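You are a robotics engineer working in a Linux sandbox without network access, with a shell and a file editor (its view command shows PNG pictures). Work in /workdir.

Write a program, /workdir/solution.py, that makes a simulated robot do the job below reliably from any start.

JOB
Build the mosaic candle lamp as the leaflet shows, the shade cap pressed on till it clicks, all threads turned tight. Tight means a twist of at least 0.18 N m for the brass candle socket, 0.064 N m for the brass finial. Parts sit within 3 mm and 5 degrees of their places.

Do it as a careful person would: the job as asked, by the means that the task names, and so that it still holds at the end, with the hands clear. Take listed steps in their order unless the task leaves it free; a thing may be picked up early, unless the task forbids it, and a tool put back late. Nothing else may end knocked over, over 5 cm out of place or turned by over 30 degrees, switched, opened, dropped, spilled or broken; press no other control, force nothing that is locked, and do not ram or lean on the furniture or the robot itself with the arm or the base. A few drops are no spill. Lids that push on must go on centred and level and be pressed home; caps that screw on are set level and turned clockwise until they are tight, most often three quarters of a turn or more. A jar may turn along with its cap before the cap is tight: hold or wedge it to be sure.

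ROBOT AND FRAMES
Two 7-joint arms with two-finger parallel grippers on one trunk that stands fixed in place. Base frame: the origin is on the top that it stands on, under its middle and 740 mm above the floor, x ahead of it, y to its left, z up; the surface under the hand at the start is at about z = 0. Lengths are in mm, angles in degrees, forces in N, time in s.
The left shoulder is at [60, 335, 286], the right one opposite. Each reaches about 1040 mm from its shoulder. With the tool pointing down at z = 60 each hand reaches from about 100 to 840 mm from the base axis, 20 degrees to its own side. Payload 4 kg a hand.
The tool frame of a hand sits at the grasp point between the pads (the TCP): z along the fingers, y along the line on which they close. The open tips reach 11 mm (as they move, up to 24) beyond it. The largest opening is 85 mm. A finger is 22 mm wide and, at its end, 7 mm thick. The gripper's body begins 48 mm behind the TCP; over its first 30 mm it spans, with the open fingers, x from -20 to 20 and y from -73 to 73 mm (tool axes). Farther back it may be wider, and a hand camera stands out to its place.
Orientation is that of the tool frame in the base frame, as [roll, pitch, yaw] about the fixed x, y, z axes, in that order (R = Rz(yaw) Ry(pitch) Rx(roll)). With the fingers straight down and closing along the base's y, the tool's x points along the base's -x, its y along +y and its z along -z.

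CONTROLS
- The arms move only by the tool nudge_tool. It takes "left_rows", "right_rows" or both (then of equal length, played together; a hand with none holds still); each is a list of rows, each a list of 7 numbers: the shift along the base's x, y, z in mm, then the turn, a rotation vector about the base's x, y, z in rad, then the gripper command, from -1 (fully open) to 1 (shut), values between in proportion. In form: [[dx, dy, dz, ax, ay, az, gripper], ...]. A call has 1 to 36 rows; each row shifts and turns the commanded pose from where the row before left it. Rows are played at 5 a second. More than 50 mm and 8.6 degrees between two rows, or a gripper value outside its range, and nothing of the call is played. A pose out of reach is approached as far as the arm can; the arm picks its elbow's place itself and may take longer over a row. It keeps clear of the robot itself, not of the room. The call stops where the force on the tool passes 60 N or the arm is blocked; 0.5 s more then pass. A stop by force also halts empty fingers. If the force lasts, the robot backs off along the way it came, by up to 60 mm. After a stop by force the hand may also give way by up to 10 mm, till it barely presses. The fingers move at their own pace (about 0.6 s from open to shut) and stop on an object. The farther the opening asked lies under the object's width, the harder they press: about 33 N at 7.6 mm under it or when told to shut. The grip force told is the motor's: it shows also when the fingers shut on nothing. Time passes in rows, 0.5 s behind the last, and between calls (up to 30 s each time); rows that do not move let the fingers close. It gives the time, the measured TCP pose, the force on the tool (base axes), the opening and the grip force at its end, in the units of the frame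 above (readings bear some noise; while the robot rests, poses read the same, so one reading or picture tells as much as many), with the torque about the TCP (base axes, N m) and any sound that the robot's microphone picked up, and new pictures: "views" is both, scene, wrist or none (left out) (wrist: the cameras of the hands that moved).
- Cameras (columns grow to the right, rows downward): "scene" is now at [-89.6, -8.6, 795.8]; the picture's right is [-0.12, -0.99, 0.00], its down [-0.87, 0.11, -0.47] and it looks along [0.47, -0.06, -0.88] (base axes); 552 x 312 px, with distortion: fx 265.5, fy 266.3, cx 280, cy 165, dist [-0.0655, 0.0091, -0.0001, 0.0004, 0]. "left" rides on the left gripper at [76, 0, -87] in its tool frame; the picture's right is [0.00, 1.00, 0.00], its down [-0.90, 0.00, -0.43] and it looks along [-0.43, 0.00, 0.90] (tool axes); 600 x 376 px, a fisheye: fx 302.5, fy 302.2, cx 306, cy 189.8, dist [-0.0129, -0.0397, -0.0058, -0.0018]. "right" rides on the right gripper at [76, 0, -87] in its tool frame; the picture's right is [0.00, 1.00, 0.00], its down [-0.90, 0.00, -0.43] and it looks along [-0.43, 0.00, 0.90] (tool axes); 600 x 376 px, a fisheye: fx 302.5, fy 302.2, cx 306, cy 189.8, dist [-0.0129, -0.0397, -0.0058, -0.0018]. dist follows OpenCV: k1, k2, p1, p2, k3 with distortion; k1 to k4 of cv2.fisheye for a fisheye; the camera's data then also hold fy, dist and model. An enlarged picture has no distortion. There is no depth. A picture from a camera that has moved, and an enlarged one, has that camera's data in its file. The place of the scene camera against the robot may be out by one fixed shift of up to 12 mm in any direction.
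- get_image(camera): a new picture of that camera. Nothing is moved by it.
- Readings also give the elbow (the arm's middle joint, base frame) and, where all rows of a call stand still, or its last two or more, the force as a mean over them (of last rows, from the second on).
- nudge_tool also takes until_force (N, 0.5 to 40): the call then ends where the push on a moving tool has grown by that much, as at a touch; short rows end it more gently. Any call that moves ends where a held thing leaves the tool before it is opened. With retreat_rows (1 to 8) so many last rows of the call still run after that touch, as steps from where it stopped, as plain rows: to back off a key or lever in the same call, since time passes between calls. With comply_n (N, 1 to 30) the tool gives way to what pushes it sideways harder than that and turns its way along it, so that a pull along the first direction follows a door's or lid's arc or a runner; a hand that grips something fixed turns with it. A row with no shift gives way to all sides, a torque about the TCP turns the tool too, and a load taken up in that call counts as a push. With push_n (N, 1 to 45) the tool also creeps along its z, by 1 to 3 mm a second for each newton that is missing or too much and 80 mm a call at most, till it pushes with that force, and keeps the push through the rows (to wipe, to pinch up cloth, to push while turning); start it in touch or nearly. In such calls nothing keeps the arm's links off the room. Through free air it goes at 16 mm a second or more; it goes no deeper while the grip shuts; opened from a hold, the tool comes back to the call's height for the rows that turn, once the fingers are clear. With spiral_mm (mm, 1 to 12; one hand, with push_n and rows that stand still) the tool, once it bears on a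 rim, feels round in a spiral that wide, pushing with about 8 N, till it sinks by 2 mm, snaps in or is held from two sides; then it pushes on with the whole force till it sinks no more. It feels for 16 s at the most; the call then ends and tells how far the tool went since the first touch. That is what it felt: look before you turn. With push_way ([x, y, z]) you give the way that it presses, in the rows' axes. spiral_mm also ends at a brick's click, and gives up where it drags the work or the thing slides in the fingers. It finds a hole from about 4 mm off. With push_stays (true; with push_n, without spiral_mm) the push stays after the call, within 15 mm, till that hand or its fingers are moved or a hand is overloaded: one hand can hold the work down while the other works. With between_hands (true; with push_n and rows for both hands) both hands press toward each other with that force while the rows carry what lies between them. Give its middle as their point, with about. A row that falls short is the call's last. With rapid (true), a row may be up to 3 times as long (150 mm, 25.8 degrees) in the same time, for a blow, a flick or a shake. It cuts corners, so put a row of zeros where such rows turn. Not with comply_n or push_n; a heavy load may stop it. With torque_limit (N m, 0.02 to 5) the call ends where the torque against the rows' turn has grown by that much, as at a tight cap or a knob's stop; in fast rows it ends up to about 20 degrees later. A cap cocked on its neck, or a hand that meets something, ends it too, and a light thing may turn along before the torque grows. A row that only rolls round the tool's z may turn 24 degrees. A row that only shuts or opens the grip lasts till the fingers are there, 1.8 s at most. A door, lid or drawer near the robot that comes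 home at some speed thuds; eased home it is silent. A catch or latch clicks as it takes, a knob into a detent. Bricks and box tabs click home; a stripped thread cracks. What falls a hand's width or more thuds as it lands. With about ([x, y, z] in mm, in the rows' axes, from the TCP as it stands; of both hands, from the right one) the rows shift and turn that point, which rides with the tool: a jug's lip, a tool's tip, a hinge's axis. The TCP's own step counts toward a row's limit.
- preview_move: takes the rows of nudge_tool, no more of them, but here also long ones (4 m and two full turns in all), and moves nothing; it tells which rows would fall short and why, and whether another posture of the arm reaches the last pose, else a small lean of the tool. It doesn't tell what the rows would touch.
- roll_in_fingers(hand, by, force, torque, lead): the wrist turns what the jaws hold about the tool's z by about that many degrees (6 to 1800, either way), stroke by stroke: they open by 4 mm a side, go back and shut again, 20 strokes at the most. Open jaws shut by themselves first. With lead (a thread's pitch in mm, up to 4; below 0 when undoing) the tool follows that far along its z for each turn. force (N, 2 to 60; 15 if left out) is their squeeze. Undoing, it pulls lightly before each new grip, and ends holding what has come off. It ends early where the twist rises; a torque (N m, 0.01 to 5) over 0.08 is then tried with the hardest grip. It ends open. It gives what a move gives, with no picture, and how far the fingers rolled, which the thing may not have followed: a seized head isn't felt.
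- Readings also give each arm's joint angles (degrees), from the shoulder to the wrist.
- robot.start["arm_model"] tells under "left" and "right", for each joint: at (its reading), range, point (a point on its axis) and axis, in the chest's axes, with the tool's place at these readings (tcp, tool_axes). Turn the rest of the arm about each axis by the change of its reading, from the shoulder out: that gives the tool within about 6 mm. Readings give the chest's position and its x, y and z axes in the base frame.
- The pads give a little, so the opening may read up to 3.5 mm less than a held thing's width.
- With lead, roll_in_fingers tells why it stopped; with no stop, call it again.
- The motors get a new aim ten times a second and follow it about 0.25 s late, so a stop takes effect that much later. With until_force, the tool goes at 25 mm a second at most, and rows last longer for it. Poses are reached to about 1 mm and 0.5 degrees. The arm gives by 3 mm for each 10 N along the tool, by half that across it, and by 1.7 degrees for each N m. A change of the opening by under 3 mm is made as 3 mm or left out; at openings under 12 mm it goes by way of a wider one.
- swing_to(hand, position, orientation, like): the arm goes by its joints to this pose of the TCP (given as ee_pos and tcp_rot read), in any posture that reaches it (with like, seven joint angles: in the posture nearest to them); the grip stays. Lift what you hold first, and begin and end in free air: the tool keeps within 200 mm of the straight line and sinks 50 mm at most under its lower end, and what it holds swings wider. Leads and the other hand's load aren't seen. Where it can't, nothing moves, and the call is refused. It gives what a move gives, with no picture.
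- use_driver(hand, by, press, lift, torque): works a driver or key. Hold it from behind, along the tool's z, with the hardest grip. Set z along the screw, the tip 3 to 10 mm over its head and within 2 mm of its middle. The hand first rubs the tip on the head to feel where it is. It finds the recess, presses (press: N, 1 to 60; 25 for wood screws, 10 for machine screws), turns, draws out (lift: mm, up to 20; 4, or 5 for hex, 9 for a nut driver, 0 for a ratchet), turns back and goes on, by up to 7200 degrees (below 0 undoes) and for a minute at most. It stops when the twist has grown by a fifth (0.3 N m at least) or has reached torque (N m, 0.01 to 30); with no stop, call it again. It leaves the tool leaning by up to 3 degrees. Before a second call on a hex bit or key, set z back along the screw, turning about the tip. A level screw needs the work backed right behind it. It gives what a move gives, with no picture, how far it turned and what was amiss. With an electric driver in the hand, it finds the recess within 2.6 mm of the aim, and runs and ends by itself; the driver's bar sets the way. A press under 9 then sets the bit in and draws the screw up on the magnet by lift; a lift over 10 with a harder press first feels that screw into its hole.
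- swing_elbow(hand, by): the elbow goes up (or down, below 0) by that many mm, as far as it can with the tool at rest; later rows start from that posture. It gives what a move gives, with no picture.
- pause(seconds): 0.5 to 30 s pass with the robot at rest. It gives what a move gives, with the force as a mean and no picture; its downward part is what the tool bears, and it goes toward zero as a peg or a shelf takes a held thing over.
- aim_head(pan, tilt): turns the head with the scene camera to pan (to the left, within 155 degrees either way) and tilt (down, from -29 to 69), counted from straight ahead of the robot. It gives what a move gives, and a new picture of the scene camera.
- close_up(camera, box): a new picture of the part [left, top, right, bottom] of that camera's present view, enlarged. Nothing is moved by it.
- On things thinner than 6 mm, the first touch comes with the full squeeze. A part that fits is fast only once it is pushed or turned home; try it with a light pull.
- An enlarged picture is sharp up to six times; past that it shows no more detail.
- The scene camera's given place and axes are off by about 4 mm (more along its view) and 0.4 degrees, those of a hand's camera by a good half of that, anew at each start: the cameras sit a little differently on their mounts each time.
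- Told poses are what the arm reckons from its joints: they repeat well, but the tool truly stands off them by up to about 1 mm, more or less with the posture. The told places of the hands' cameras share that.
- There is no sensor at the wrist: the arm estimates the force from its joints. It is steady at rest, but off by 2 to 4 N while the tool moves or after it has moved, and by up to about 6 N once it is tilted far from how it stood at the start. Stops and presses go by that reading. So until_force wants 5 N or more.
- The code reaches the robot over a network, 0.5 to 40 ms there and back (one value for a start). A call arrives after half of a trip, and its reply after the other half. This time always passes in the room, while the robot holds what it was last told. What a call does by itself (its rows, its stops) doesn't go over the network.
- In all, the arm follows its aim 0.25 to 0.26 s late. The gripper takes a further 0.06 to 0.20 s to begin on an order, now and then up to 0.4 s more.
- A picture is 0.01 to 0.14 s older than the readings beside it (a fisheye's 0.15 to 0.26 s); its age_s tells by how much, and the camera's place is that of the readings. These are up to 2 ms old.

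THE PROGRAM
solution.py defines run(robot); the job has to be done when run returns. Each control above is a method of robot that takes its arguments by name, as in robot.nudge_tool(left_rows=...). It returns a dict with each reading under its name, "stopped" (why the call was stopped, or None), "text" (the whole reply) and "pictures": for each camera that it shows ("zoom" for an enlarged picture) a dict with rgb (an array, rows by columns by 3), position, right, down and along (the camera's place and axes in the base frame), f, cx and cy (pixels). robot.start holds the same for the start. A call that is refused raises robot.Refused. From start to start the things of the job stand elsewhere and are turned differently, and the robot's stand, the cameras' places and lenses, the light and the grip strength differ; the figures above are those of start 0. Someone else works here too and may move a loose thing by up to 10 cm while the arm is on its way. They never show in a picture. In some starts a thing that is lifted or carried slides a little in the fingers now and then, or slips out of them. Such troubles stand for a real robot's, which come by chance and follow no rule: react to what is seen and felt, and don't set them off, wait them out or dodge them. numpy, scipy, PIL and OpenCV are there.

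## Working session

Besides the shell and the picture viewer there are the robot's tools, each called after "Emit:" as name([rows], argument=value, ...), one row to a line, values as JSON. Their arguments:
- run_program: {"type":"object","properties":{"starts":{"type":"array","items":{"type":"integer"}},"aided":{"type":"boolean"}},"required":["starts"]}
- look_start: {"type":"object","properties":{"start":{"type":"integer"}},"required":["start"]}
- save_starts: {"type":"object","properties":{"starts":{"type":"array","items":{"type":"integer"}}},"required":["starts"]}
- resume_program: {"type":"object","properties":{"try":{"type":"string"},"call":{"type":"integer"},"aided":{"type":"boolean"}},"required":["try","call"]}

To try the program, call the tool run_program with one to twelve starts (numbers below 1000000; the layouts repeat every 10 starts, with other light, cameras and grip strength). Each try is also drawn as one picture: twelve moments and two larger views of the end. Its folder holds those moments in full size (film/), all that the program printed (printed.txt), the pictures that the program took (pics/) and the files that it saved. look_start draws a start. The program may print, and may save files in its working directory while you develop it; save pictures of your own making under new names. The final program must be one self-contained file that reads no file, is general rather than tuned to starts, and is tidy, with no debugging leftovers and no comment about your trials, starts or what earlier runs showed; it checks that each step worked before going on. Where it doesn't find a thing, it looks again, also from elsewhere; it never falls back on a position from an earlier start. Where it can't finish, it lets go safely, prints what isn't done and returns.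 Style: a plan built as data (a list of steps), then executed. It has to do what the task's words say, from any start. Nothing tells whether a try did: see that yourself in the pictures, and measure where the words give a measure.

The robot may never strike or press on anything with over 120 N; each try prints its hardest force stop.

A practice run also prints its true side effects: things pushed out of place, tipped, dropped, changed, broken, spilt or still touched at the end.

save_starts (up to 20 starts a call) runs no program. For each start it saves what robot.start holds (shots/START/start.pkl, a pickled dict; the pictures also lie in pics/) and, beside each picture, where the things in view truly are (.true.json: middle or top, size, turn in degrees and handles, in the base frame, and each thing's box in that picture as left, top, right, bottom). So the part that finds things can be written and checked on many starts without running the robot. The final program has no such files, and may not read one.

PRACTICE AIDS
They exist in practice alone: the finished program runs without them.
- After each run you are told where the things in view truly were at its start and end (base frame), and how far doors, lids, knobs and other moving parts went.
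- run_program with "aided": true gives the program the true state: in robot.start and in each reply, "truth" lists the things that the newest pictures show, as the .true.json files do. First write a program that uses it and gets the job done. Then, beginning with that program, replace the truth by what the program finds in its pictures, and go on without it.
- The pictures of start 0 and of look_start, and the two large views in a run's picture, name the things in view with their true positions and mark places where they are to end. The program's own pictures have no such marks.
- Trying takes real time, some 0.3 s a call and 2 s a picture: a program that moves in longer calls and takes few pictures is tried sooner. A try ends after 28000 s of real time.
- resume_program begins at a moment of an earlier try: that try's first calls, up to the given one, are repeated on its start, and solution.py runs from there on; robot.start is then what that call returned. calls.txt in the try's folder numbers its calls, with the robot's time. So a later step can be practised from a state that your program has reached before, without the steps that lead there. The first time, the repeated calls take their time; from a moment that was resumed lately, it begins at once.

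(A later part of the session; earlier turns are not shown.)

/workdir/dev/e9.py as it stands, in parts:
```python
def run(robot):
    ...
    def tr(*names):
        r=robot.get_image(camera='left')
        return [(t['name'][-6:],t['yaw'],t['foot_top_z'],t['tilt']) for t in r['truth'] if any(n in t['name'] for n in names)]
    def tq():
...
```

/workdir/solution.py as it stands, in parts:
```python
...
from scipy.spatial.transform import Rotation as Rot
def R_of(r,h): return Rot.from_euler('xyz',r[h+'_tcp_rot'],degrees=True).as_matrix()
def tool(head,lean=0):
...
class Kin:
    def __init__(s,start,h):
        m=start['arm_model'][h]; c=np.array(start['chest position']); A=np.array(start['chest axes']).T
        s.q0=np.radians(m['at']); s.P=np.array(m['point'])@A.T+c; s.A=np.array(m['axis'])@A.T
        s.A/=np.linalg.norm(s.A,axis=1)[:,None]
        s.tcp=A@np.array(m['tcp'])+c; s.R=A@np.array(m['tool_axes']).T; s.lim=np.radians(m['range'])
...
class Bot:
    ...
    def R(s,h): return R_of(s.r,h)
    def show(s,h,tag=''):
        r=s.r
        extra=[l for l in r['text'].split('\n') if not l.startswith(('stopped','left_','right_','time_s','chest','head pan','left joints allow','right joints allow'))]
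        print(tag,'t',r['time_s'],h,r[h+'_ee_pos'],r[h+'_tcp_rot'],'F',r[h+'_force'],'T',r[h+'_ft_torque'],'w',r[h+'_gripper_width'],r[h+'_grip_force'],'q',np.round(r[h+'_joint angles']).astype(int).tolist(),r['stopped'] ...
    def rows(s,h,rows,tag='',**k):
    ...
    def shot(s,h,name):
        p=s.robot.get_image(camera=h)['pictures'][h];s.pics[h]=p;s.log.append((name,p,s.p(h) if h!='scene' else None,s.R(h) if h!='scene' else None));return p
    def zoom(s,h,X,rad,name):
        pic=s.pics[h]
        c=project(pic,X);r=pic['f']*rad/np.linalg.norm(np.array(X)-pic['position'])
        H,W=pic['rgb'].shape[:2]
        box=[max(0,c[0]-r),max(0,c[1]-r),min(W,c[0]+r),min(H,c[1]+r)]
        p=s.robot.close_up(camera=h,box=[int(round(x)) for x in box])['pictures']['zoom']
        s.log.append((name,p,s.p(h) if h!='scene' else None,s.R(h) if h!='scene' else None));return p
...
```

```bash
mkdir -p /workdir/src && cd /workdir/src && cat > a_parts.py <<'E'
"""Builds the mosaic candle lamp with the right arm; the left one steadies the cap for the finial.

Lengths are in mm, angles in degrees, forces in N. Poses are 4 x 4 frames in the base frame.
"""
from dataclasses import dataclass
from functools import cached_property

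import cv2
import numpy as np
from scipy import ndimage
from scipy.spatial import ConvexHull
from scipy.spatial.transform import Rotation


# ------------------------------------------------------------------ geometry

UP = np.array([0.0, 0.0, 1.0])


def unit(v):
    return v / (np.linalg.norm(v, axis=-1, keepdims=True) + 1e-12)


def spin(axis, degrees):
    return cv2.Rodrigues(np.radians(degrees) * np.asarray(axis, float))[0]


def rotvec(rotation):
    return Rotation.from_matrix(rotation).as_rotvec()


def frame(position=(0, 0, 0), rotation=np.eye(3)):
    pose = np.eye(4)
    pose[:3, :3], pose[:3, 3] = rotation, position
    return pose


def place(pose, points):
    return points @ pose[:3, :3].T + pose[:3, 3]


def local(pose, points):
    return (points - pose[:3, 3]) @ pose[:3, :3]


def shifted(pose, shift):
    return frame(pose[:3, 3] + shift, pose[:3, :3])


def at_height(pose, z):
    return shifted(pose, UP * (z - pose[2, 3]))


def turned(pose, rotation, pivot):
    return frame(pivot + rotation @ (pose[:3, 3] - pivot), rotation @ pose[:3, :3])


def tilt_of(pose):
    return np.degrees(np.arccos(np.clip(pose[2, 2], -1, 1)))


def apart(a, b):
    """Level distance between two poses."""
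    return np.linalg.norm(a[:2, 3] - b[:2, 3])


def tool_pose(position, heading, lean=0.0):
    """The tool with its camera facing `heading`, and its fingers raised that way by `lean`."""
    return frame(position, spin(UP, heading) @ spin([0, 1, 0], 180 - lean))


# ------------------------------------------------------------------ the parts

@dataclass(eq=False)
class Part:
    """A turned part. Its frame sits in the middle of its base, with z along its axis."""
    name: str
    colour: str
    section: list        # corners (radius, height) of its half section, anticlockwise
    width: float = 0     # the opening at which the fingers hold it
    waist: float = 0     # height at which the fingers meet it
    grasp: float = 0     # height of the TCP when it is picked up
    entry: float = 0     # height of its base when it first meets the lamp
    seat: float = 0      # height of its base in the finished lamp

    CELL, MARGIN = 0.25, 50

    @cached_property
    def corners(self):
        return np.array(self.section, float)

    @property
    def radius(self):
        return self.corners[:, 0].max()

    @property
    def height(self):
        return self.corners[:, 1].max()

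    @cached_property
    def field(self):
        """Signed distance from the half section, by height and radius."""
        size = (np.array([self.height + 2 * self.MARGIN, self.radius + self.MARGIN]) / self.CELL).astype(int)
        solid = np.zeros(size, np.uint8)
        cv2.fillPoly(solid, [np.int32((self.corners + [0, self.MARGIN]) / self.CELL * 16)], 1, shift=4)
        outside, inside = (cv2.distanceTransform(mask, cv2.DIST_L2, 0) for mask in (1 - solid, solid))
        return (outside - inside) * self.CELL

    def distance(self, points):
        """Signed distance of points given in the part's frame."""
        cell = np.stack([points[..., 2] + self.MARGIN, np.hypot(points[..., 0], points[..., 1])], -1) / self.CELL
        near = np.clip(cell, 0, np.array(self.field.shape) - 1)
        index = np.rint(near).astype(int)
        return self.field[index[..., 0], index[..., 1]] + np.linalg.norm(cell - near, axis=-1) * self.CELL

    @cached_property
    def hull(self):
        """Corners of the convex hull of the whole section, anticlockwise."""
        both = np.vstack([self.corners, self.corners * [-1, 1]])
        return both[ConvexHull(both).vertices]

    @cached_property
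    def spheres(self):
        """Points (x, y, z, radius 0) all over its hull, for checking clearances."""
        angles = np.radians(np.arange(0, 360, 30))
        return np.array([(r * np.cos(a), r * np.sin(a), z, 0) for r, z in self.hull if r > 0 for a in angles])


GLOBE = [(54 * np.sqrt(1 - ((z - 58.5) / 49) ** 2), z) for z in 58.5 + 49 * np.sin(np.linspace(-1.11, 1.13, 17))]
BEAD = [(4.5, 1.5), (6, 0), (7, 0), (11, 1.5), (13, 4.5), (13.3, 9), (13, 13.5), (11, 16.5), (7, 18), (4.5, 18)]

FOOT = Part("foot", "brass", [(0, 0), (58, 0), (58, 5), (56.5, 7), (52, 8.5), (52, 10.5), (40, 15), (26, 18),
                              (4, 18), (4, 135), (3, 136), (0, 136)])
DOME = Part("dome", "brass", [(4.5, 1.5), (6, 0), (25.8, 0), (24.9, 9), (19.8, 17), (8, 24), (4.5, 24)],
            width=50.5, waist=4, grasp=24, entry=136, seat=18)
BLUE = Part("blue bead", "blue", BEAD, width=26, waist=9, grasp=26, entry=136, seat=42)
BALUSTER = Part("baluster", "brass", [(4.5, 1.5), (6, 0), (10, 0), (16, 9), (16, 17.5), (7.5, 31), (7.5, 37), (12, 41),
                                      (12, 44), (4.5, 44)], width=32, waist=13, grasp=33, entry=136, seat=60)
RED = Part("red bead", "red", BEAD, width=26, waist=9, grasp=26, entry=136, seat=104)
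RING = Part("shade ring", "brass", [(4.5, 1.5), (6, 0), (28, 0), (29, 1), (29, 15), (26.5, 15), (26.5, 3.6),
                                    (4.5, 3.6)], width=57.3, waist=8, grasp=22, entry=136, seat=122)
SOCKET = Part("candle socket", "brass", [(0, 12), (4, 12), (4, 1.5), (5.5, 0), (16, 0), (16, 29), (13, 29), (13, 15),
                                         (0, 15)], width=32, waist=22, grasp=38, entry=136, seat=126)
CANDLE = Part("candle", "cream", [(0, 0), (10.5, 0), (11.9, 1.5), (11.9, 38), (0, 38)],
              width=23.6, waist=28, grasp=46, entry=155, seat=141)
SHADE = Part("shade", "mosaic", [(20, 0), (24, 0), (24, 14), *GLOBE, (22, 103), (22, 118), (19, 118)],
             width=43.6, waist=111, grasp=124, entry=184, seat=126)
CAP = Part("shade cap", "brass", [(0, 13), (22.5, 11), (23, 0), (26, 0), (26, 12), (25.3, 15), (20.5, 22.5),
                                  (8.5, 27.3), (2.9, 27.3), (2.9, 36), (0, 36)],
           width=52, waist=8, grasp=25, entry=244, seat=233)
FINIAL = Part("finial", "brass", [(0, 10), (3, 10), (3, 1.5), (4.5, 0), (10, 0), (10, 11), (11.8, 14.5), (11.8, 24),
                                  (1, 39), (0, 39)], width=24.4, waist=19, grasp=34, entry=269, seat=260)
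PARTS = [FOOT, DOME, BLUE, BALUSTER, RED, RING, SOCKET, CANDLE, SHADE, CAP, FINIAL]

# The leaflet is an easel. Its frame sits in the middle of its lower front edge, with x out of the front.
LEAFLET_WIDTH, LEAFLET_HEIGHT, LEAFLET_DEPTH, LEAFLET_RAKE = 420, 265, 193, 134
E
cat > c_arm.py <<'E'


# ------------------------------------------------------------------ the arms

FULL_OPENING = 85.0
REACH = 722          # from the shoulder to the wrist, with some to spare
WRIST = 310          # from the wrist to the TCP


class Trouble(Exception):
    """A step did not go as it should."""


def finger_reach(opening):
    """How far the fingertips stand out beyond the TCP."""
    return np.interp(opening, [0, 26, 50, 70, 85], [24, 23.3, 20.5, 16, 11])


def gripper_spheres(opening):
    """Spheres (x, y, z, radius) in the tool frame that cover the gripper, its camera and the wrist."""
    tip, pad, knuckle = finger_reach(opening), opening / 2 + 4, 46 + 0.15 * opening
    finger = [(7, pad, tip - 4, 4), (7, pad + 1, tip - 18, 5), (6, pad + 5, tip - 34, 8), (6, pad + 13, tip - 52, 12),
              (6, knuckle, -52, 14), (6, knuckle, -82, 14), (0, 20, -68, 20)]
    body = [(0, 0, -120, 38), (0, 0, -160, 38), (0, 0, -205, 38), (0, 0, -260, 50), (0, 0, -320, 50),
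            (-40, 0, -105, 22), (81, 0, -101, 25), (54, 22, -155, 27), (54, -22, -155, 27)]
    return np.array([(i * x, j * y, z, r) for x, y, z, r in finger for i in (-1, 1) for j in (-1, 1)] + body)


class Link:
    """The robot, with its latest readings."""

    def __init__(self, robot):
        self.robot, self.reply = robot, robot.start

    def call(self, control, **arguments):
        try:
            self.reply = getattr(self.robot, control)(**arguments)
        except self.robot.Refused as refusal:
            raise Trouble(f"{control} was refused: {refusal}") from None
        return self.reply


class Hand:
    """One arm with its gripper."""

    def __init__(self, link, side):
        self.link, self.side = link, side
        self.sign = 1 if side == "left" else -1
        self.shoulder = np.array([60.0, 335.0 * self.sign, 286.0])
        self.opening = FULL_OPENING
        self.heard = ""

    def reading(self, name):
        return np.array(self.link.reply[f"{self.side}_{name}"], float)

    @property
    def pose(self):
        rotation = Rotation.from_euler("xyz", self.reading("tcp_rot"), degrees=True)
        return frame(self.reading("ee_pos"), rotation.as_matrix())

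    @property
    def width(self):
        return float(self.reading("gripper_width"))

    def easy_heading(self, position):
        """The heading that puts the last joint in the middle of its range."""
        x, y = position[:2] - self.shoulder[:2]
        return np.degrees(np.arctan2(y, x)) + 165 * self.sign

    def heading(self, pose):
        """The heading of a tool pose, counted the way that the last joint can turn."""
        middle = self.easy_heading(pose[:3, 3])
        return middle + (np.degrees(np.arctan2(-pose[0, 1], pose[1, 1])) - middle + 180) % 360 - 180

    def reaches(self, pose):
        return 250 < np.linalg.norm(pose[:3, 3] - WRIST * pose[:3, 2] - self.shoulder) < REACH

    def line(self, start, end, pace=40.0):
        """Poses from after `start` to `end`, at most `pace` mm and 8 degrees apart."""
        turn = self.heading(end) - self.heading(start)
        bend = rotvec(spin(UP, -turn) @ end[:3, :3] @ start[:3, :3].T)
        shift = end[:3, 3] - start[:3, 3]
        count = int(max(np.linalg.norm(shift) / pace, np.hypot(turn, np.degrees(np.linalg.norm(bend))) / 8)) + 1
        return [frame(start[:3, 3] + t * shift, spin(UP, t * turn) @ cv2.Rodrigues(t * bend)[0] @ start[:3, :3])
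                for t in np.arange(1, count + 1) / count]

    def play(self, rows, **options):
        """Plays rows of six numbers at the present opening. Returns why it was stopped, or None."""
        command = 1 - 2 * self.opening / FULL_OPENING
        rows = [[*map(float, row), float(command)] for row in rows]
        for first in range(0, len(rows), 36):
            reply = self.link.call("nudge_tool", **{f"{self.side}_rows": rows[first:first + 36]}, **options)
            self.heard += str(reply.get("heard") or "")
            if reply["stopped"]:
                return reply["stopped"]
        return None

    def move(self, *stations, pace=40.0, **options):
        """Goes along straight lines through the stations. Returns why it was stopped, or None."""
        poses = [self.pose]
        for station in stations:
            poses += self.line(poses[-1], station, pace)
        rows = [np.r_[b[:3, 3] - a[:3, 3], rotvec(b[:3, :3] @ a[:3, :3].T)] for a, b in zip(poses, poses[1:])]
        return self.play(rows + [np.zeros(6)], **options)

    def is_at(self, pose, mm, degrees):
        here = self.pose
        return (np.linalg.norm(here[:3, 3] - pose[:3, 3]) < mm
                and np.linalg.norm(rotvec(here[:3, :3] @ pose[:3, :3].T)) < np.radians(degrees))

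    def go(self, *stations, pace=40.0):
        """A move through free air, which has to arrive."""
        stopped = self.move(*stations, pace=pace)
        if not stopped and not self.is_at(stations[-1], 2.5, 2):
            stopped = self.move(stations[-1], pace=pace)
        if stopped or not self.is_at(stations[-1], 6, 4):
            raise Trouble(f"the {self.side} hand did not arrive: {stopped or 'it fell short'}")

    def settle(self, pose):
        """Takes out the last fraction of a millimetre."""
        for _ in range(3):
            if self.is_at(pose, 0.35, 0.5) or self.move(pose):
                return

    def grip(self, opening):
        self.opening = float(np.clip(opening, 0, FULL_OPENING))
        self.play([np.zeros(6)])

    def swing(self, position, heading, lean, like):
        self.link.call("swing_to", hand=self.side, position=[float(v) for v in position],
                       orientation=[180.0, float(lean), float(heading % 360 - 180)], like=like)
        if not self.is_at(tool_pose(position, heading, lean), 10, 5):
            raise Trouble(f"the {self.side} arm did not swing round")


# ------------------------------------------------------------------ the workplace

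POSTS = [((0, 0), 48, 900), ((60, 335), 55, 380), ((60, -335), 55, 330)]    # the mast and the arms' bases


class World:
    """Where things were last seen, and how much room they leave."""

    def __init__(self):
        self.poses = {}
        self.fitted = []      # the parts that sit on the foot
        self.leaflet = None

    def lamp(self, z=0.0):
        """The upright frame on the lamp's axis at that height."""
        return at_height(self.poses[FOOT], z)

    def things(self, without=()):
        poses = {**self.poses, **{part: self.lamp(part.seat) for part in self.fitted}}
        return {part: pose for part, pose in poses.items() if part not in without}

    def clearance(self, tools, spheres, without=(), table=True):
        """The least gap between spheres that ride on these tool poses and everything else."""
        points = np.concatenate([place(tool, spheres[:, :3]) for tool in tools])
        gaps = [part.distance(local(pose, points)) for part, pose in self.things(without).items()]
        gaps += [np.maximum(np.linalg.norm(points[:, :2] - foot, axis=1) - radius, points[:, 2] - top)
                 for foot, radius, top in POSTS]
        if self.leaflet is not None:
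            x, y, z = local(self.leaflet, points).T
            face = (x * LEAFLET_HEIGHT + z * LEAFLET_RAKE) / np.hypot(LEAFLET_HEIGHT, LEAFLET_RAKE)
            gaps.append(np.max([face, -x - LEAFLET_DEPTH, abs(y) - LEAFLET_WIDTH / 2, z - LEAFLET_HEIGHT], axis=0))
        if table:
            gaps.append(points[:, 2])
        return (np.min(gaps, axis=0) - np.tile(spheres[:, 3], len(tools))).min()
E
cat > ../dev/truth_job.py <<'E'


import pickle
NAMES={'brass lamp foot':FOOT,'brass dome':DOME,'blue bead':BLUE,'brass baluster':BALUSTER,'red bead':RED,'brass shade ring':RING,'brass candle socket':SOCKET,'short lamp candle':CANDLE,'mosaic lamp shade':SHADE,'brass shade cap':CAP,'brass finial':FINIAL}
def project0(pic,X):
    X=np.asarray(X,float)-pic['position']
    x,y,z=X@np.array(pic['right']),X@np.array(pic['down']),X@np.array(pic['along'])
    if pic.get('model')=='fisheye':
        r=np.hypot(x,y)+1e-9;th=np.arctan2(r,z);k=pic['dist'];d=th*(1+k[0]*th**2+k[1]*th**4+k[2]*th**6+k[3]*th**8)
        u,v=x/r*d,y/r*d
    else: u,v=x/z,y/z
    return np.stack([pic['cx']+pic['f']*u,pic['cy']+pic.get('fy',pic['f'])*v],-1)
class Spy:
    def __init__(s,robot):
        s.robot=robot;s.start=robot.start;s.Refused=robot.Refused;s.tag=''
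    def __getattr__(s,n):
        f=getattr(s.robot,n)
        def g(**k):
            r=f(**k)
            if n not in('get_image','close_up'):
                h='left' if 'left_rows' in k or k.get('hand')=='left' else 'right'
                extra=[l for l in r['text'].split('\n') if not l.startswith(('stopped','left_','right_','time_s','chest','head pan','left joints allow','right joints allow'))]
                if n=='preview_move': print('   preview',r['text'])
                else: print('  ',r['time_s'],n[:5],h[0],r[h+'_ee_pos'],r[h+'_tcp_rot'],'F',r[h+'_force'],'Tz',r[h+'_ft_torque'][2],'w',r[h+'_gripper_width'],r[h+'_grip_force'],'q',np.round(r[h+'_joint angles']).astype(int).tolist(),'el',int(r[h+'_elbow'][2]),r['stopped'] or '',extra or '')
            return r
        return g
class Job:
    def __init__(s,robot):
        s.link=Link(Spy(robot));s.right=Hand(s.link,'right');s.left=Hand(s.link,'left');s.w=World();s.log=[];s.T={};s.wide=None
        s.take(robot.start)
    def take(s,r):
        for t in r['truth']:
            old=s.T.get(t['name']);s.T[t['name']]=t
            if t['name']=='leaflet':
                a=t['yaw']-90;s.w.leaflet=frame(np.r_[t['centre'][:2],0]+spin(UP,a)[:,0]*96.5,spin(UP,a))
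            elif t['name'] in NAMES:
                p=NAMES[t['name']];s.w.poses[p]=frame([*t['centre'][:2],t['foot_top_z'][0]]);s.T[p]=t
            if old and (np.abs(np.subtract(old['centre'],t['centre'])).max()>1.5 or abs(old['tilt']-t['tilt'])>1): print('CHANGE',t['name'],old['centre'],'->',t['centre'],'tilt',t['tilt'])
    def rec(s,tag,p,r):
        q=dict(p);q['rgb']=cv2.imencode('.png',p['rgb'])[1]
        s.log.append(dict(tag=tag,pic=q,tool=s.right.pose,width=s.right.width,truth={k:v for k,v in s.T.items() if isinstance(k,str)}))
    def shot(s,tag,cam='right'):
        r=s.link.call('get_image',camera=cam);s.take(r);s.wide=r['pictures'][cam];s.rec(tag,s.wide,r)
    def zoom(s,tag,X,rad,cam='right'):
        c=project0(s.wide,X);r=s.wide['f']*rad/np.linalg.norm(X-np.array(s.wide['position']));H,W=s.wide['rgb'].shape[:2]
        box=[int(max(0,c[0]-r)),int(max(0,c[1]-r)),int(min(W,c[0]+r)),int(min(H,c[1]+r))]
        if box[2]-box[0]<10 or box[3]-box[1]<10: return
        r=s.link.call('close_up',camera=cam,box=box);s.take(r);s.rec(tag,r['pictures']['zoom'],r)
    def travel(s,end,held=None,rel=None,opening=None):
        h=s.right;sp=gripper_spheres(h.width if opening is None else max(h.width,opening))
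        if opening is not None: h.opening=opening
        if held is not None: sp=np.vstack([sp,np.c_[place(rel,held.spheres[:,:3]),held.spheres[:,3]]])
        start=h.pose;best=None
        def raised(p,z):
            z=max(z,p[2,3])
            while z>p[2,3] and not h.reaches(at_height(p,z)): z-=10
            return at_height(p,max(z,p[2,3]))
        for lift in np.arange(min(start[2,3],end[2,3])+(30 if held else 0),480,25):
            a,b=raised(start,lift),raised(end,lift)
            c=s.w.clearance([a]+h.line(a,b,12),sp,[held])
            if best is None or c>best[0]: best=c,a,b
            if c>20: break
        print('travel clear %.0f z %.0f %.0f'%(best[0],best[1][2,3],best[2][2,3]))
        h.go(*[p for p in best[1:] if not np.allclose(p,start) and not np.allclose(p,end)],end)
    def plan(s,part):
        h=s.right;p=s.w.poses[part][:3,3];best=None;opening=min(85,part.width+22);sp=gripper_spheres(opening)
        mid=h.easy_heading(p)
        for hd in mid+np.arange(-120,121,10):
            g=tool_pose([p[0],p[1],part.grasp],hd)
            c=s.w.clearance([shifted(g,UP*z) for z in range(0,100,10)],sp,[part],table=False)
            sc=min(c,25)-.05*abs(hd-mid)
            if best is None or sc>best[0]: best=sc,c,g,hd-mid
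        print('grasp',part.name,'clear %.0f dh %.0f'%(best[1],best[3]))
        return best[2],opening
    def pick(s,part):
        h=s.right
        for k in range(4):
            if s.T[part]['tilt']>10: raise Trouble('lying '+part.name)
            g,op=s.plan(part);was=s.w.poses[part]
            top=part.grasp+100
            while not h.reaches(at_height(g,top)) and top>part.grasp+40: top-=10
            s.travel(at_height(g,top),opening=op)
            s.shot('hover:'+part.name)
            if apart(was,s.w.poses[part])>4: continue
            s.zoom('hoverz:'+part.name,was[:3,3]+UP*part.height/2,max(part.radius,part.height/2)*1.3+10)
            h.go(shifted(g,UP*40))
            if h.move(g,pace=6,until_force=8): print('BUMP')
            s.shot('grasp:'+part.name)
            if apart(was,s.w.poses[part])>4:
                h.go(at_height(g,top));continue
            h.settle(g);h.grip(0)
            s.zoom('gripz:'+part.name,was[:3,3]+UP*part.height/2,np.hypot(part.radius,part.height/2)+14)
            return np.linalg.inv(h.pose)@s.w.poses[part]
        raise Trouble('pick')
    def bring(s,part):
        h=s.right
        for k in range(3):
            rel=s.pick(part)
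            tool=tool_pose([*s.w.poses[FOOT][:2,3],part.entry+part.grasp+10],h.easy_heading(s.w.poses[FOOT][:3,3]))
            try: s.travel(tool,part,rel)
            except Trouble as e:
                print('LOST',part.name,e);s.shot('lost:'+part.name);s.link.call('pause',seconds=3);s.shot('lost2:'+part.name)
                h.go(at_height(h.pose,max(h.pose[2,3],220 if part is not FINIAL else 320)));h.grip(85);s.shot('lost3:'+part.name);s.shot('lost4:'+part.name,'scene')
                print(s.T[part]);continue
            s.shot('held:'+part.name)
            s.zoom('heldz:'+part.name,place(h.pose@rel,UP*part.height/2),np.hypot(part.radius,part.height/2)+14)
            off=s.w.poses[part][:3,3]-(h.pose@rel)[:3,3]
            print('INHAND',part.name,np.round(off@h.pose[:3,:3],1),'tilt',s.T[part]['tilt'],'w',h.width)
            tool=shifted(tool,np.r_[s.w.poses[FOOT][:2,3]-tool[:2,3],0])
            if np.abs(off).max()>1.4: tool=shifted(tool,-off)
            if h.move(tool): print('STOP');continue
            h.settle(tool)
            return tool
        raise Trouble('bring')
    def check(s,part):
        h=s.right;h.go(at_height(h.pose,max(part.seat+part.grasp+50,175)));s.shot('on:'+part.name)
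        s.zoom('onz:'+part.name,s.w.lamp(part.seat+part.height/2)[:3,3],np.hypot(part.radius,part.height/2)+20)
        z=s.T[part]['foot_top_z'][0];print('SEAT',part.name,z,part.seat,s.T[part]['tilt'])
        if abs(z-part.seat)>2: raise Trouble('not seated '+part.name)
        s.w.fitted.append(part)
    def drop_on(s,part):
        h=s.right;tool=s.bring(part)
        goal=max(part.seat-3,94-part.grasp)
        st=h.move(shifted(tool,UP*(goal-part.entry-10)),pace=4,until_force=6)
        z=h.pose[2,3]-tool[2,3]+part.entry+10;print('DOWN',part.name,round(z,1),goal)
        if part is CAP:
            h.heard=''
            for i in range(8):
                h.play([[0,0,-.75,0,0,0],[0]*6])
                if 'snap' in h.heard: break
        if z>max(goal,part.seat)+4:
            s.zoom('jam:'+part.name,s.w.lamp(z+part.height/2)[:3,3],50);print('JAM')
            h.play([[0]*6]*3,push_n=8,spiral_mm=4)
            st=h.move(at_height(h.pose,tool[2,3]+goal-part.entry-10),pace=4,until_force=6)
        h.grip(part.width+16);s.check(part)
    def screw(s,part,pitch):
        h=s.right;tool=s.bring(part);axis=s.w.lamp()[:3,3]
        h.move(shifted(tool,-UP*17),pace=2,until_force=5);z=h.pose[2,3];print('DOWN',part.name,z-part.grasp)
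        total=0
        for k in range(12):
            room=h.reading('joint angles')[6]+135
            n=int(room/20);rows=[[0,0,-pitch*20/360,0,0,-np.radians(20)]]*n
            h0=h.heading(h.pose)
            st=h.play(rows+[[0]*6],torque_limit=.3)
            total+=h0-h.heading(h.pose);print('STROKE',k,round(total),st)
            h.grip(part.width+12)
            s.shot('screw:'+part.name)
            s.zoom('screwz:'+part.name,s.w.lamp(part.seat+3+part.height/2)[:3,3],np.hypot(part.radius,part.height/2)+14) if k%3==0 else None
            print('  ',s.T[part]['foot_top_z'],s.T[part]['tilt'],s.T[part]['yaw'],'foot',s.T[FOOT]['yaw'],s.T[FOOT]['centre'])
            if total>6.6*360 or (st and total>5.8*360): break
            mid=h.easy_heading(axis)
            n=int((mid+140-h.heading(h.pose))/22)
            h.play([[0,0,0,0,0,np.radians(22)]]*n)
            zz=max(part.seat,z-part.grasp+1-pitch*total/360)+part.grasp
            goal=tool_pose([*s.w.lamp()[:2,3],zz],mid+140);h.move(goal);h.settle(goal)
            if part is FINIAL and k==1: s.hold()
            h.grip(0)
        if part is FINIAL:
            l=s.left;l.grip(85);l.go(shifted(l.pose,[0,250,40]))
        s.check(part)
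    def hold(s):
        l=s.left;a=s.w.lamp(241)[:3,3]
        l.swing([450,250,320],-90,90,[-29,45,-6,110,-66,97,-24])
        l.go(tool_pose(a+[0,120,0],-90,90));l.move(tool_pose(a,-90,90),pace=5,until_force=8);l.settle(tool_pose(a,-90,90));l.grip(0)
    def run(s):
        l,h=s.left,s.right
        s.shot('start','scene')
        for x in (l,h):
            p=x.pose;x.go(at_height(p,380))
        l.swing([400,480,400],90,0,[-20,20,-20,85,10,80,70])
        h.swing([470,-220,400],-138,0,[0,25,-25,80,12,80,10])
        s.shot('scene','scene')
        for i,(x,y) in enumerate([(500,-260),(290,20)]):
            h.go(tool_pose([x,y,370],-138));s.shot('survey%d'%i)
            for p in PARTS:
                c=s.w.poses[p][:3,3]
                if (c[0]-c[1]>560)==(i==0): s.zoom('surveyz:'+p.name,c+UP*min(p.height,60)/2,max(p.radius*1.5,50))
        f=s.w.poses[FOOT][:3,3];mid=h.easy_heading(f)
        for i,(dh,z) in enumerate([(100,260),(0,190),(-100,260)]):
            s.travel(tool_pose(f+UP*z,mid+dh));s.shot('cal%d'%i);s.zoom('calz%d'%i,s.w.poses[FOOT][:3,3],75)
        for p in (DOME,BLUE,BALUSTER,RED,RING): s.drop_on(p)
        s.screw(SOCKET,1.25)
        for p in (CANDLE,SHADE,CAP): s.drop_on(p)
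        s.screw(FINIAL,1.0)
def run(robot):
    j=Job(robot)
    try: j.run()
    except Trouble as e:
        print('TROUBLE',e);j.shot('end');j.shot('ends','scene')
    finally: pickle.dump(j.log,open('log.pkl','wb'))
E
cd .. && cat src/a_parts.py src/c_arm.py dev/truth_job.py > solution.py && python -c "
import solution as s,numpy as np
print(s.tool_pose([0,0,0],0).round(2)); print(s.FOOT.distance(np.array([[0,0,150.],[70,0,2],[0,0,10],[300,0,0]])))
from scipy.spatial.transform import Rotation as R
print(np.allclose(R.from_euler('xyz',[180,50,(-90)%360-180],degrees=True).as_matrix(),s.tool_pose([0,0,0],-90,50)[:3,:3]))"
```

```text
[[-1.  0.  0.  0.]
 [ 0.  1.  0.  0.]
 [-0.  0. -1.  0.]
 [ 0.  0.  0.  1.]]
[ 14.          12.          -9.28035545 242.        ]
True
```

Emit:
run_program(starts=[1], aided=true)

```text
start 1: the program crashed; ended at 0 s after 1 calls; force stops 0; side effects: none; picture: runs/017_start1/film.png
truly, at the start (base frame, mm): brass lamp foot middle [477.0, -158.0, 68.0], turned 119.0 degrees; brass dome middle [703.0, -190.0, 12.0], turned 125.0 degrees; blue bead middle [358.0, -13.0, 9.0], turned 99.0 degrees; brass baluster middle [689.0, -307.0, 22.0], turned 164.0 degrees; red bead middle [617.0, -142.0, 9.0], turned 116.0 degrees; brass shade ring middle [296.0, 48.0, 8.0], turned 128.0 degrees; short lamp candle middle [589.0, -222.0, 19.0], turned 121.0 degrees; mosaic lamp shade middle [145.0, -62.0, 59.0], turned 165.0 degrees; brass candle socket middle [343.0, 202.0, 15.0], turned -21.0 degrees; brass shade cap middle [647.0, -387.0, 18.0], turned -43.0 degrees; brass finial middle [336.0, -166.0, 20.0], turned -6.0 degrees; leaflet middle [421.0, -459.0, 133.0], turned 130.0 degrees
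truly, at the end (base frame, mm): brass lamp foot middle [477.0, -158.0, 68.0], turned 119.0 degrees; brass dome middle [703.0, -190.0, 12.0], turned 125.0 degrees; blue bead middle [358.0, -13.0, 9.0], turned 99.0 degrees; brass baluster middle [689.0, -307.0, 22.0], turned 164.0 degrees; red bead middle [617.0, -142.0, 9.0], turned 116.0 degrees; brass shade ring middle [296.0, 48.0, 8.0], turned 128.0 degrees; short lamp candle middle [589.0, -222.0, 19.0], turned 121.0 degrees; mosaic lamp shade middle [145.0, -62.0, 59.0], turned 165.0 degrees; brass candle socket middle [343.0, 202.0, 15.0], turned -21.0 degrees; brass shade cap middle [647.0, -387.0, 18.0], turned -43.0 degrees; brass finial middle [336.0, -166.0, 20.0], turned -6.0 degrees; leaflet middle [421.0, -459.0, 133.0], turned 130.0 degrees
Traceback (most recent call last):
  File "solution.py", line 512, in run
    try: j.run()
         ~~~~~^^
  File "solution.py", line 492, in run
    s.shot('start','scene')
    ~~~~~~^^^^^^^^^^^^^^^^^
  File "solution.py", line 368, in shot
    r=s.link.call('get_image',camera=cam);s.take(r);s.wide=r['pictures'][cam];s.rec(tag,s.wide,r)
                                                                              ~~~~~^^^^^^^^^^^^^^
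  File "solution.py", line 366, in rec
    s.log.append(dict(tag=tag,pic=q,tool=s.right.pose,width=s.right.width,truth={k:v for k,v in s.T.items() if isinstance(k,str)}))
                                         ^^^^^^^^^^^^
  File "solution.py", line 214, in pose
    rotation = Rotation.from_euler("xyz", self.reading("tcp_rot"), degrees=True)
                                          ~~~~~~~~~~~~^^^^^^^^^^^
  File "solution.py", line 210, in reading
    return np.array(self.link.reply[f"{self.side}_{name}"], float)
                    ~~~~~~~~~~~~~~~^^^^^^^^^^^^^^^^^^^^^^^
KeyError: 'right_tcp_rot'
```

```bash
cd /workdir && python - <<'E'
s=open('src/c_arm.py').read()
s=s.replace('''        self.robot, self.reply = robot, robot.start

    def call(self, control, **arguments):
        try:
            self.reply = getattr(self.robot, control)(**arguments)
        except self.robot.Refused as refusal:
            raise Trouble(f"{control} was refused: {refusal}") from None
        return self.reply
''','''        self.robot, self.readings = robot, dict(robot.start)

    def call(self, control, **arguments):
        try:
            reply = getattr(self.robot, control)(**arguments)
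        except self.robot.Refused as refusal:
            raise Trouble(f"{control} was refused: {refusal}") from None
        self.readings.update(reply)
        return reply
''').replace('self.link.reply[f','self.link.readings[f')
open('src/c_arm.py','w').write(s)
E
cat src/a_parts.py src/c_arm.py dev/truth_job.py > solution.py
```

```text
(no output)
```

Emit:
run_program(starts=[1], aided=true)

```text
start 1: the program ran to its end; ended at 528 s after 441 calls; force stops 0; side effects: none; picture: runs/018_start1/film.png
truly, at the start (base frame, mm): brass lamp foot middle [477.0, -158.0, 68.0], turned 119.0 degrees; brass dome middle [703.0, -190.0, 12.0], turned 125.0 degrees; blue bead middle [358.0, -13.0, 9.0], turned 99.0 degrees; brass baluster middle [689.0, -307.0, 22.0], turned 164.0 degrees; red bead middle [617.0, -142.0, 9.0], turned 116.0 degrees; brass shade ring middle [296.0, 48.0, 8.0], turned 128.0 degrees; short lamp candle middle [589.0, -222.0, 19.0], turned 121.0 degrees; mosaic lamp shade middle [145.0, -62.0, 59.0], turned 165.0 degrees; brass candle socket middle [343.0, 202.0, 15.0], turned -21.0 degrees; brass shade cap middle [647.0, -387.0, 18.0], turned -43.0 degrees; brass finial middle [336.0, -166.0, 20.0], turned -6.0 degrees; leaflet middle [421.0, -459.0, 133.0], turned 130.0 degrees
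truly, at the end (base frame, mm): brass lamp foot middle [476.0, -158.0, 68.0], turned 109.0 degrees; brass dome middle [476.0, -158.0, 30.0], turned 130.0 degrees; blue bead middle [476.0, -158.0, 51.0], turned 58.0 degrees; brass baluster middle [477.0, -158.0, 82.0], turned 174.0 degrees; red bead middle [476.0, -158.0, 113.0], turned 110.0 degrees; brass shade ring middle [476.0, -158.0, 129.0], turned 83.0 degrees; short lamp candle middle [476.0, -158.0, 160.0], turned 133.0 degrees; mosaic lamp shade middle [475.0, -158.0, 185.0], turned -36.0 degrees; brass candle socket middle [476.0, -158.0, 140.0], turned -96.0 degrees; brass shade cap middle [475.0, -158.0, 251.0], turned -165.0 degrees; brass finial middle [475.0, -158.0, 280.0], turned -168.0 degrees; leaflet middle [421.0, -459.0, 133.0], turned 130.0 degrees
[179.8, -0.2, 158.0] F [2.7, -0.4, 0.7] Tz 0.04 w 36.1 0.0 q [-20, 47, -89, 82, 47, 94, 94] el 575  
   508.0 nudge r [475.3, -157.7, 294.3] [-179.7, 0.1, 177.9] F [2.3, -0.6, -0.2] Tz -0.02 w 36.1 0.1 q [-19, 50, -92, 82, 50, 97, 111] el 563  
   508.9 nudge r [476.1, -157.8, 295.3] [179.8, 0.1, 177.9] F [2.6, -0.1, 0.6] Tz -0.04 w 36.1 0.0 q [-19, 50, -92, 82, 50, 97, 112] el 562  
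   510.0 nudge r [476.1, -157.9, 295.3] [179.8, 0.1, 177.9] F [2.7, -0.5, 1.1] Tz -0.04 w 24.8 30.7 q [-19, 50, -92, 82, 50, 97, 112] el 562  
   513.9 nudge r [476.5, -157.7, 294.4] [-180.0, 0.1, -61.8] F [0.9, -2.0, 0.6] Tz 0.17 w 24.8 30.7 q [68, 40, 86, 86, -40, 91, -46] el 605  
STROKE 9 2301 None
   514.8 nudge r [476.5, -157.6, 294.5] [-179.9, 0.1, -61.8] F [2.3, -2.1, 0.6] Tz 0.12 w 36.3 0.0 q [68, 40, 85, 86, -40, 91, -46] el 605  
   [260.0, 299.0] 0 -175.0 foot 109.0 [476.0, -158.0, 68.0]
   518.2 nudge r [476.4, -158.0, 294.7] [179.7, 0.2, 158.4] F [0.4, -0.3, -0.5] Tz -0.05 w 36.3 0.0 q [-20, 48, -90, 83, 48, 94, 94] el 573  
   519.5 nudge r [475.9, -158.0, 293.9] [-179.8, -0.2, 177.9] F [2.0, -0.2, 1.3] Tz -0.01 w 36.3 0.1 q [-19, 50, -93, 82, 51, 97, 111] el 559  
   520.4 nudge r [475.9, -158.0, 294.1] [-179.8, -0.1, 177.8] F [2.0, -0.3, 1.3] Tz 0.01 w 36.3 0.1 q [-19, 50, -93, 82, 51, 97, 111] el 560  
   521.5 nudge r [475.9, -157.9, 294.2] [-179.8, -0.1, 177.8] F [2.0, 0.1, 1.3] Tz -0.03 w 24.8 31.1 q [-19, 50, -93, 82, 51, 97, 111] el 560  
   522.4 nudge r [475.6, -158.0, 293.5] [-179.7, -0.1, 162.2] F [1.2, -1.0, -0.2] Tz -0.01 w 24.8 31.3 q [-19, 44, -83, 82, 43, 91, 102] el 595 stopped in row 2 (right hand): the torque grew by the amount asked; the commanded pose is now the measured one 
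STROKE 10 2317 stopped in row 2 (right hand): the torque grew by the amount asked; the commanded pose is now the measured one
   523.4 nudge r [475.7, -157.8, 293.5] [-179.6, -0.1, 162.2] F [1.1, -0.8, -0.2] Tz 0.04 w 36.1 0.1 q [-19, 44, -83, 82, 43, 91, 102] el 594  
   [260.0, 299.0] 0 -168.0 foot 109.0 [476.0, -158.0, 68.0]
   524.5 nudge l [475.3, -158.2, 241.4] [90.5, 90.0, 0.2] F [4.3, 0.4, 2.2] Tz -0.51 w 84.9 0.0 q [7, 57, -24, 104, -104, 65, -14] el 515  
   526.6 nudge l [475.1, 91.4, 281.0] [73.1, 90.0, -17.1] F [4.8, -0.9, 2.7] Tz -0.71 w 84.9 0.0 q [-20, 48, -15, 111, -76, 83, -23] el 567  
   527.7 nudge r [475.4, -157.5, 344.8] [-179.7, -0.1, 162.2] F [0.8, 0.9, 0.0] Tz -0.06 w 36.1 0.1 q [-17, 41, -84, 74, 41, 98, 105] el 609  
SEAT finial 260.0 260 0
```

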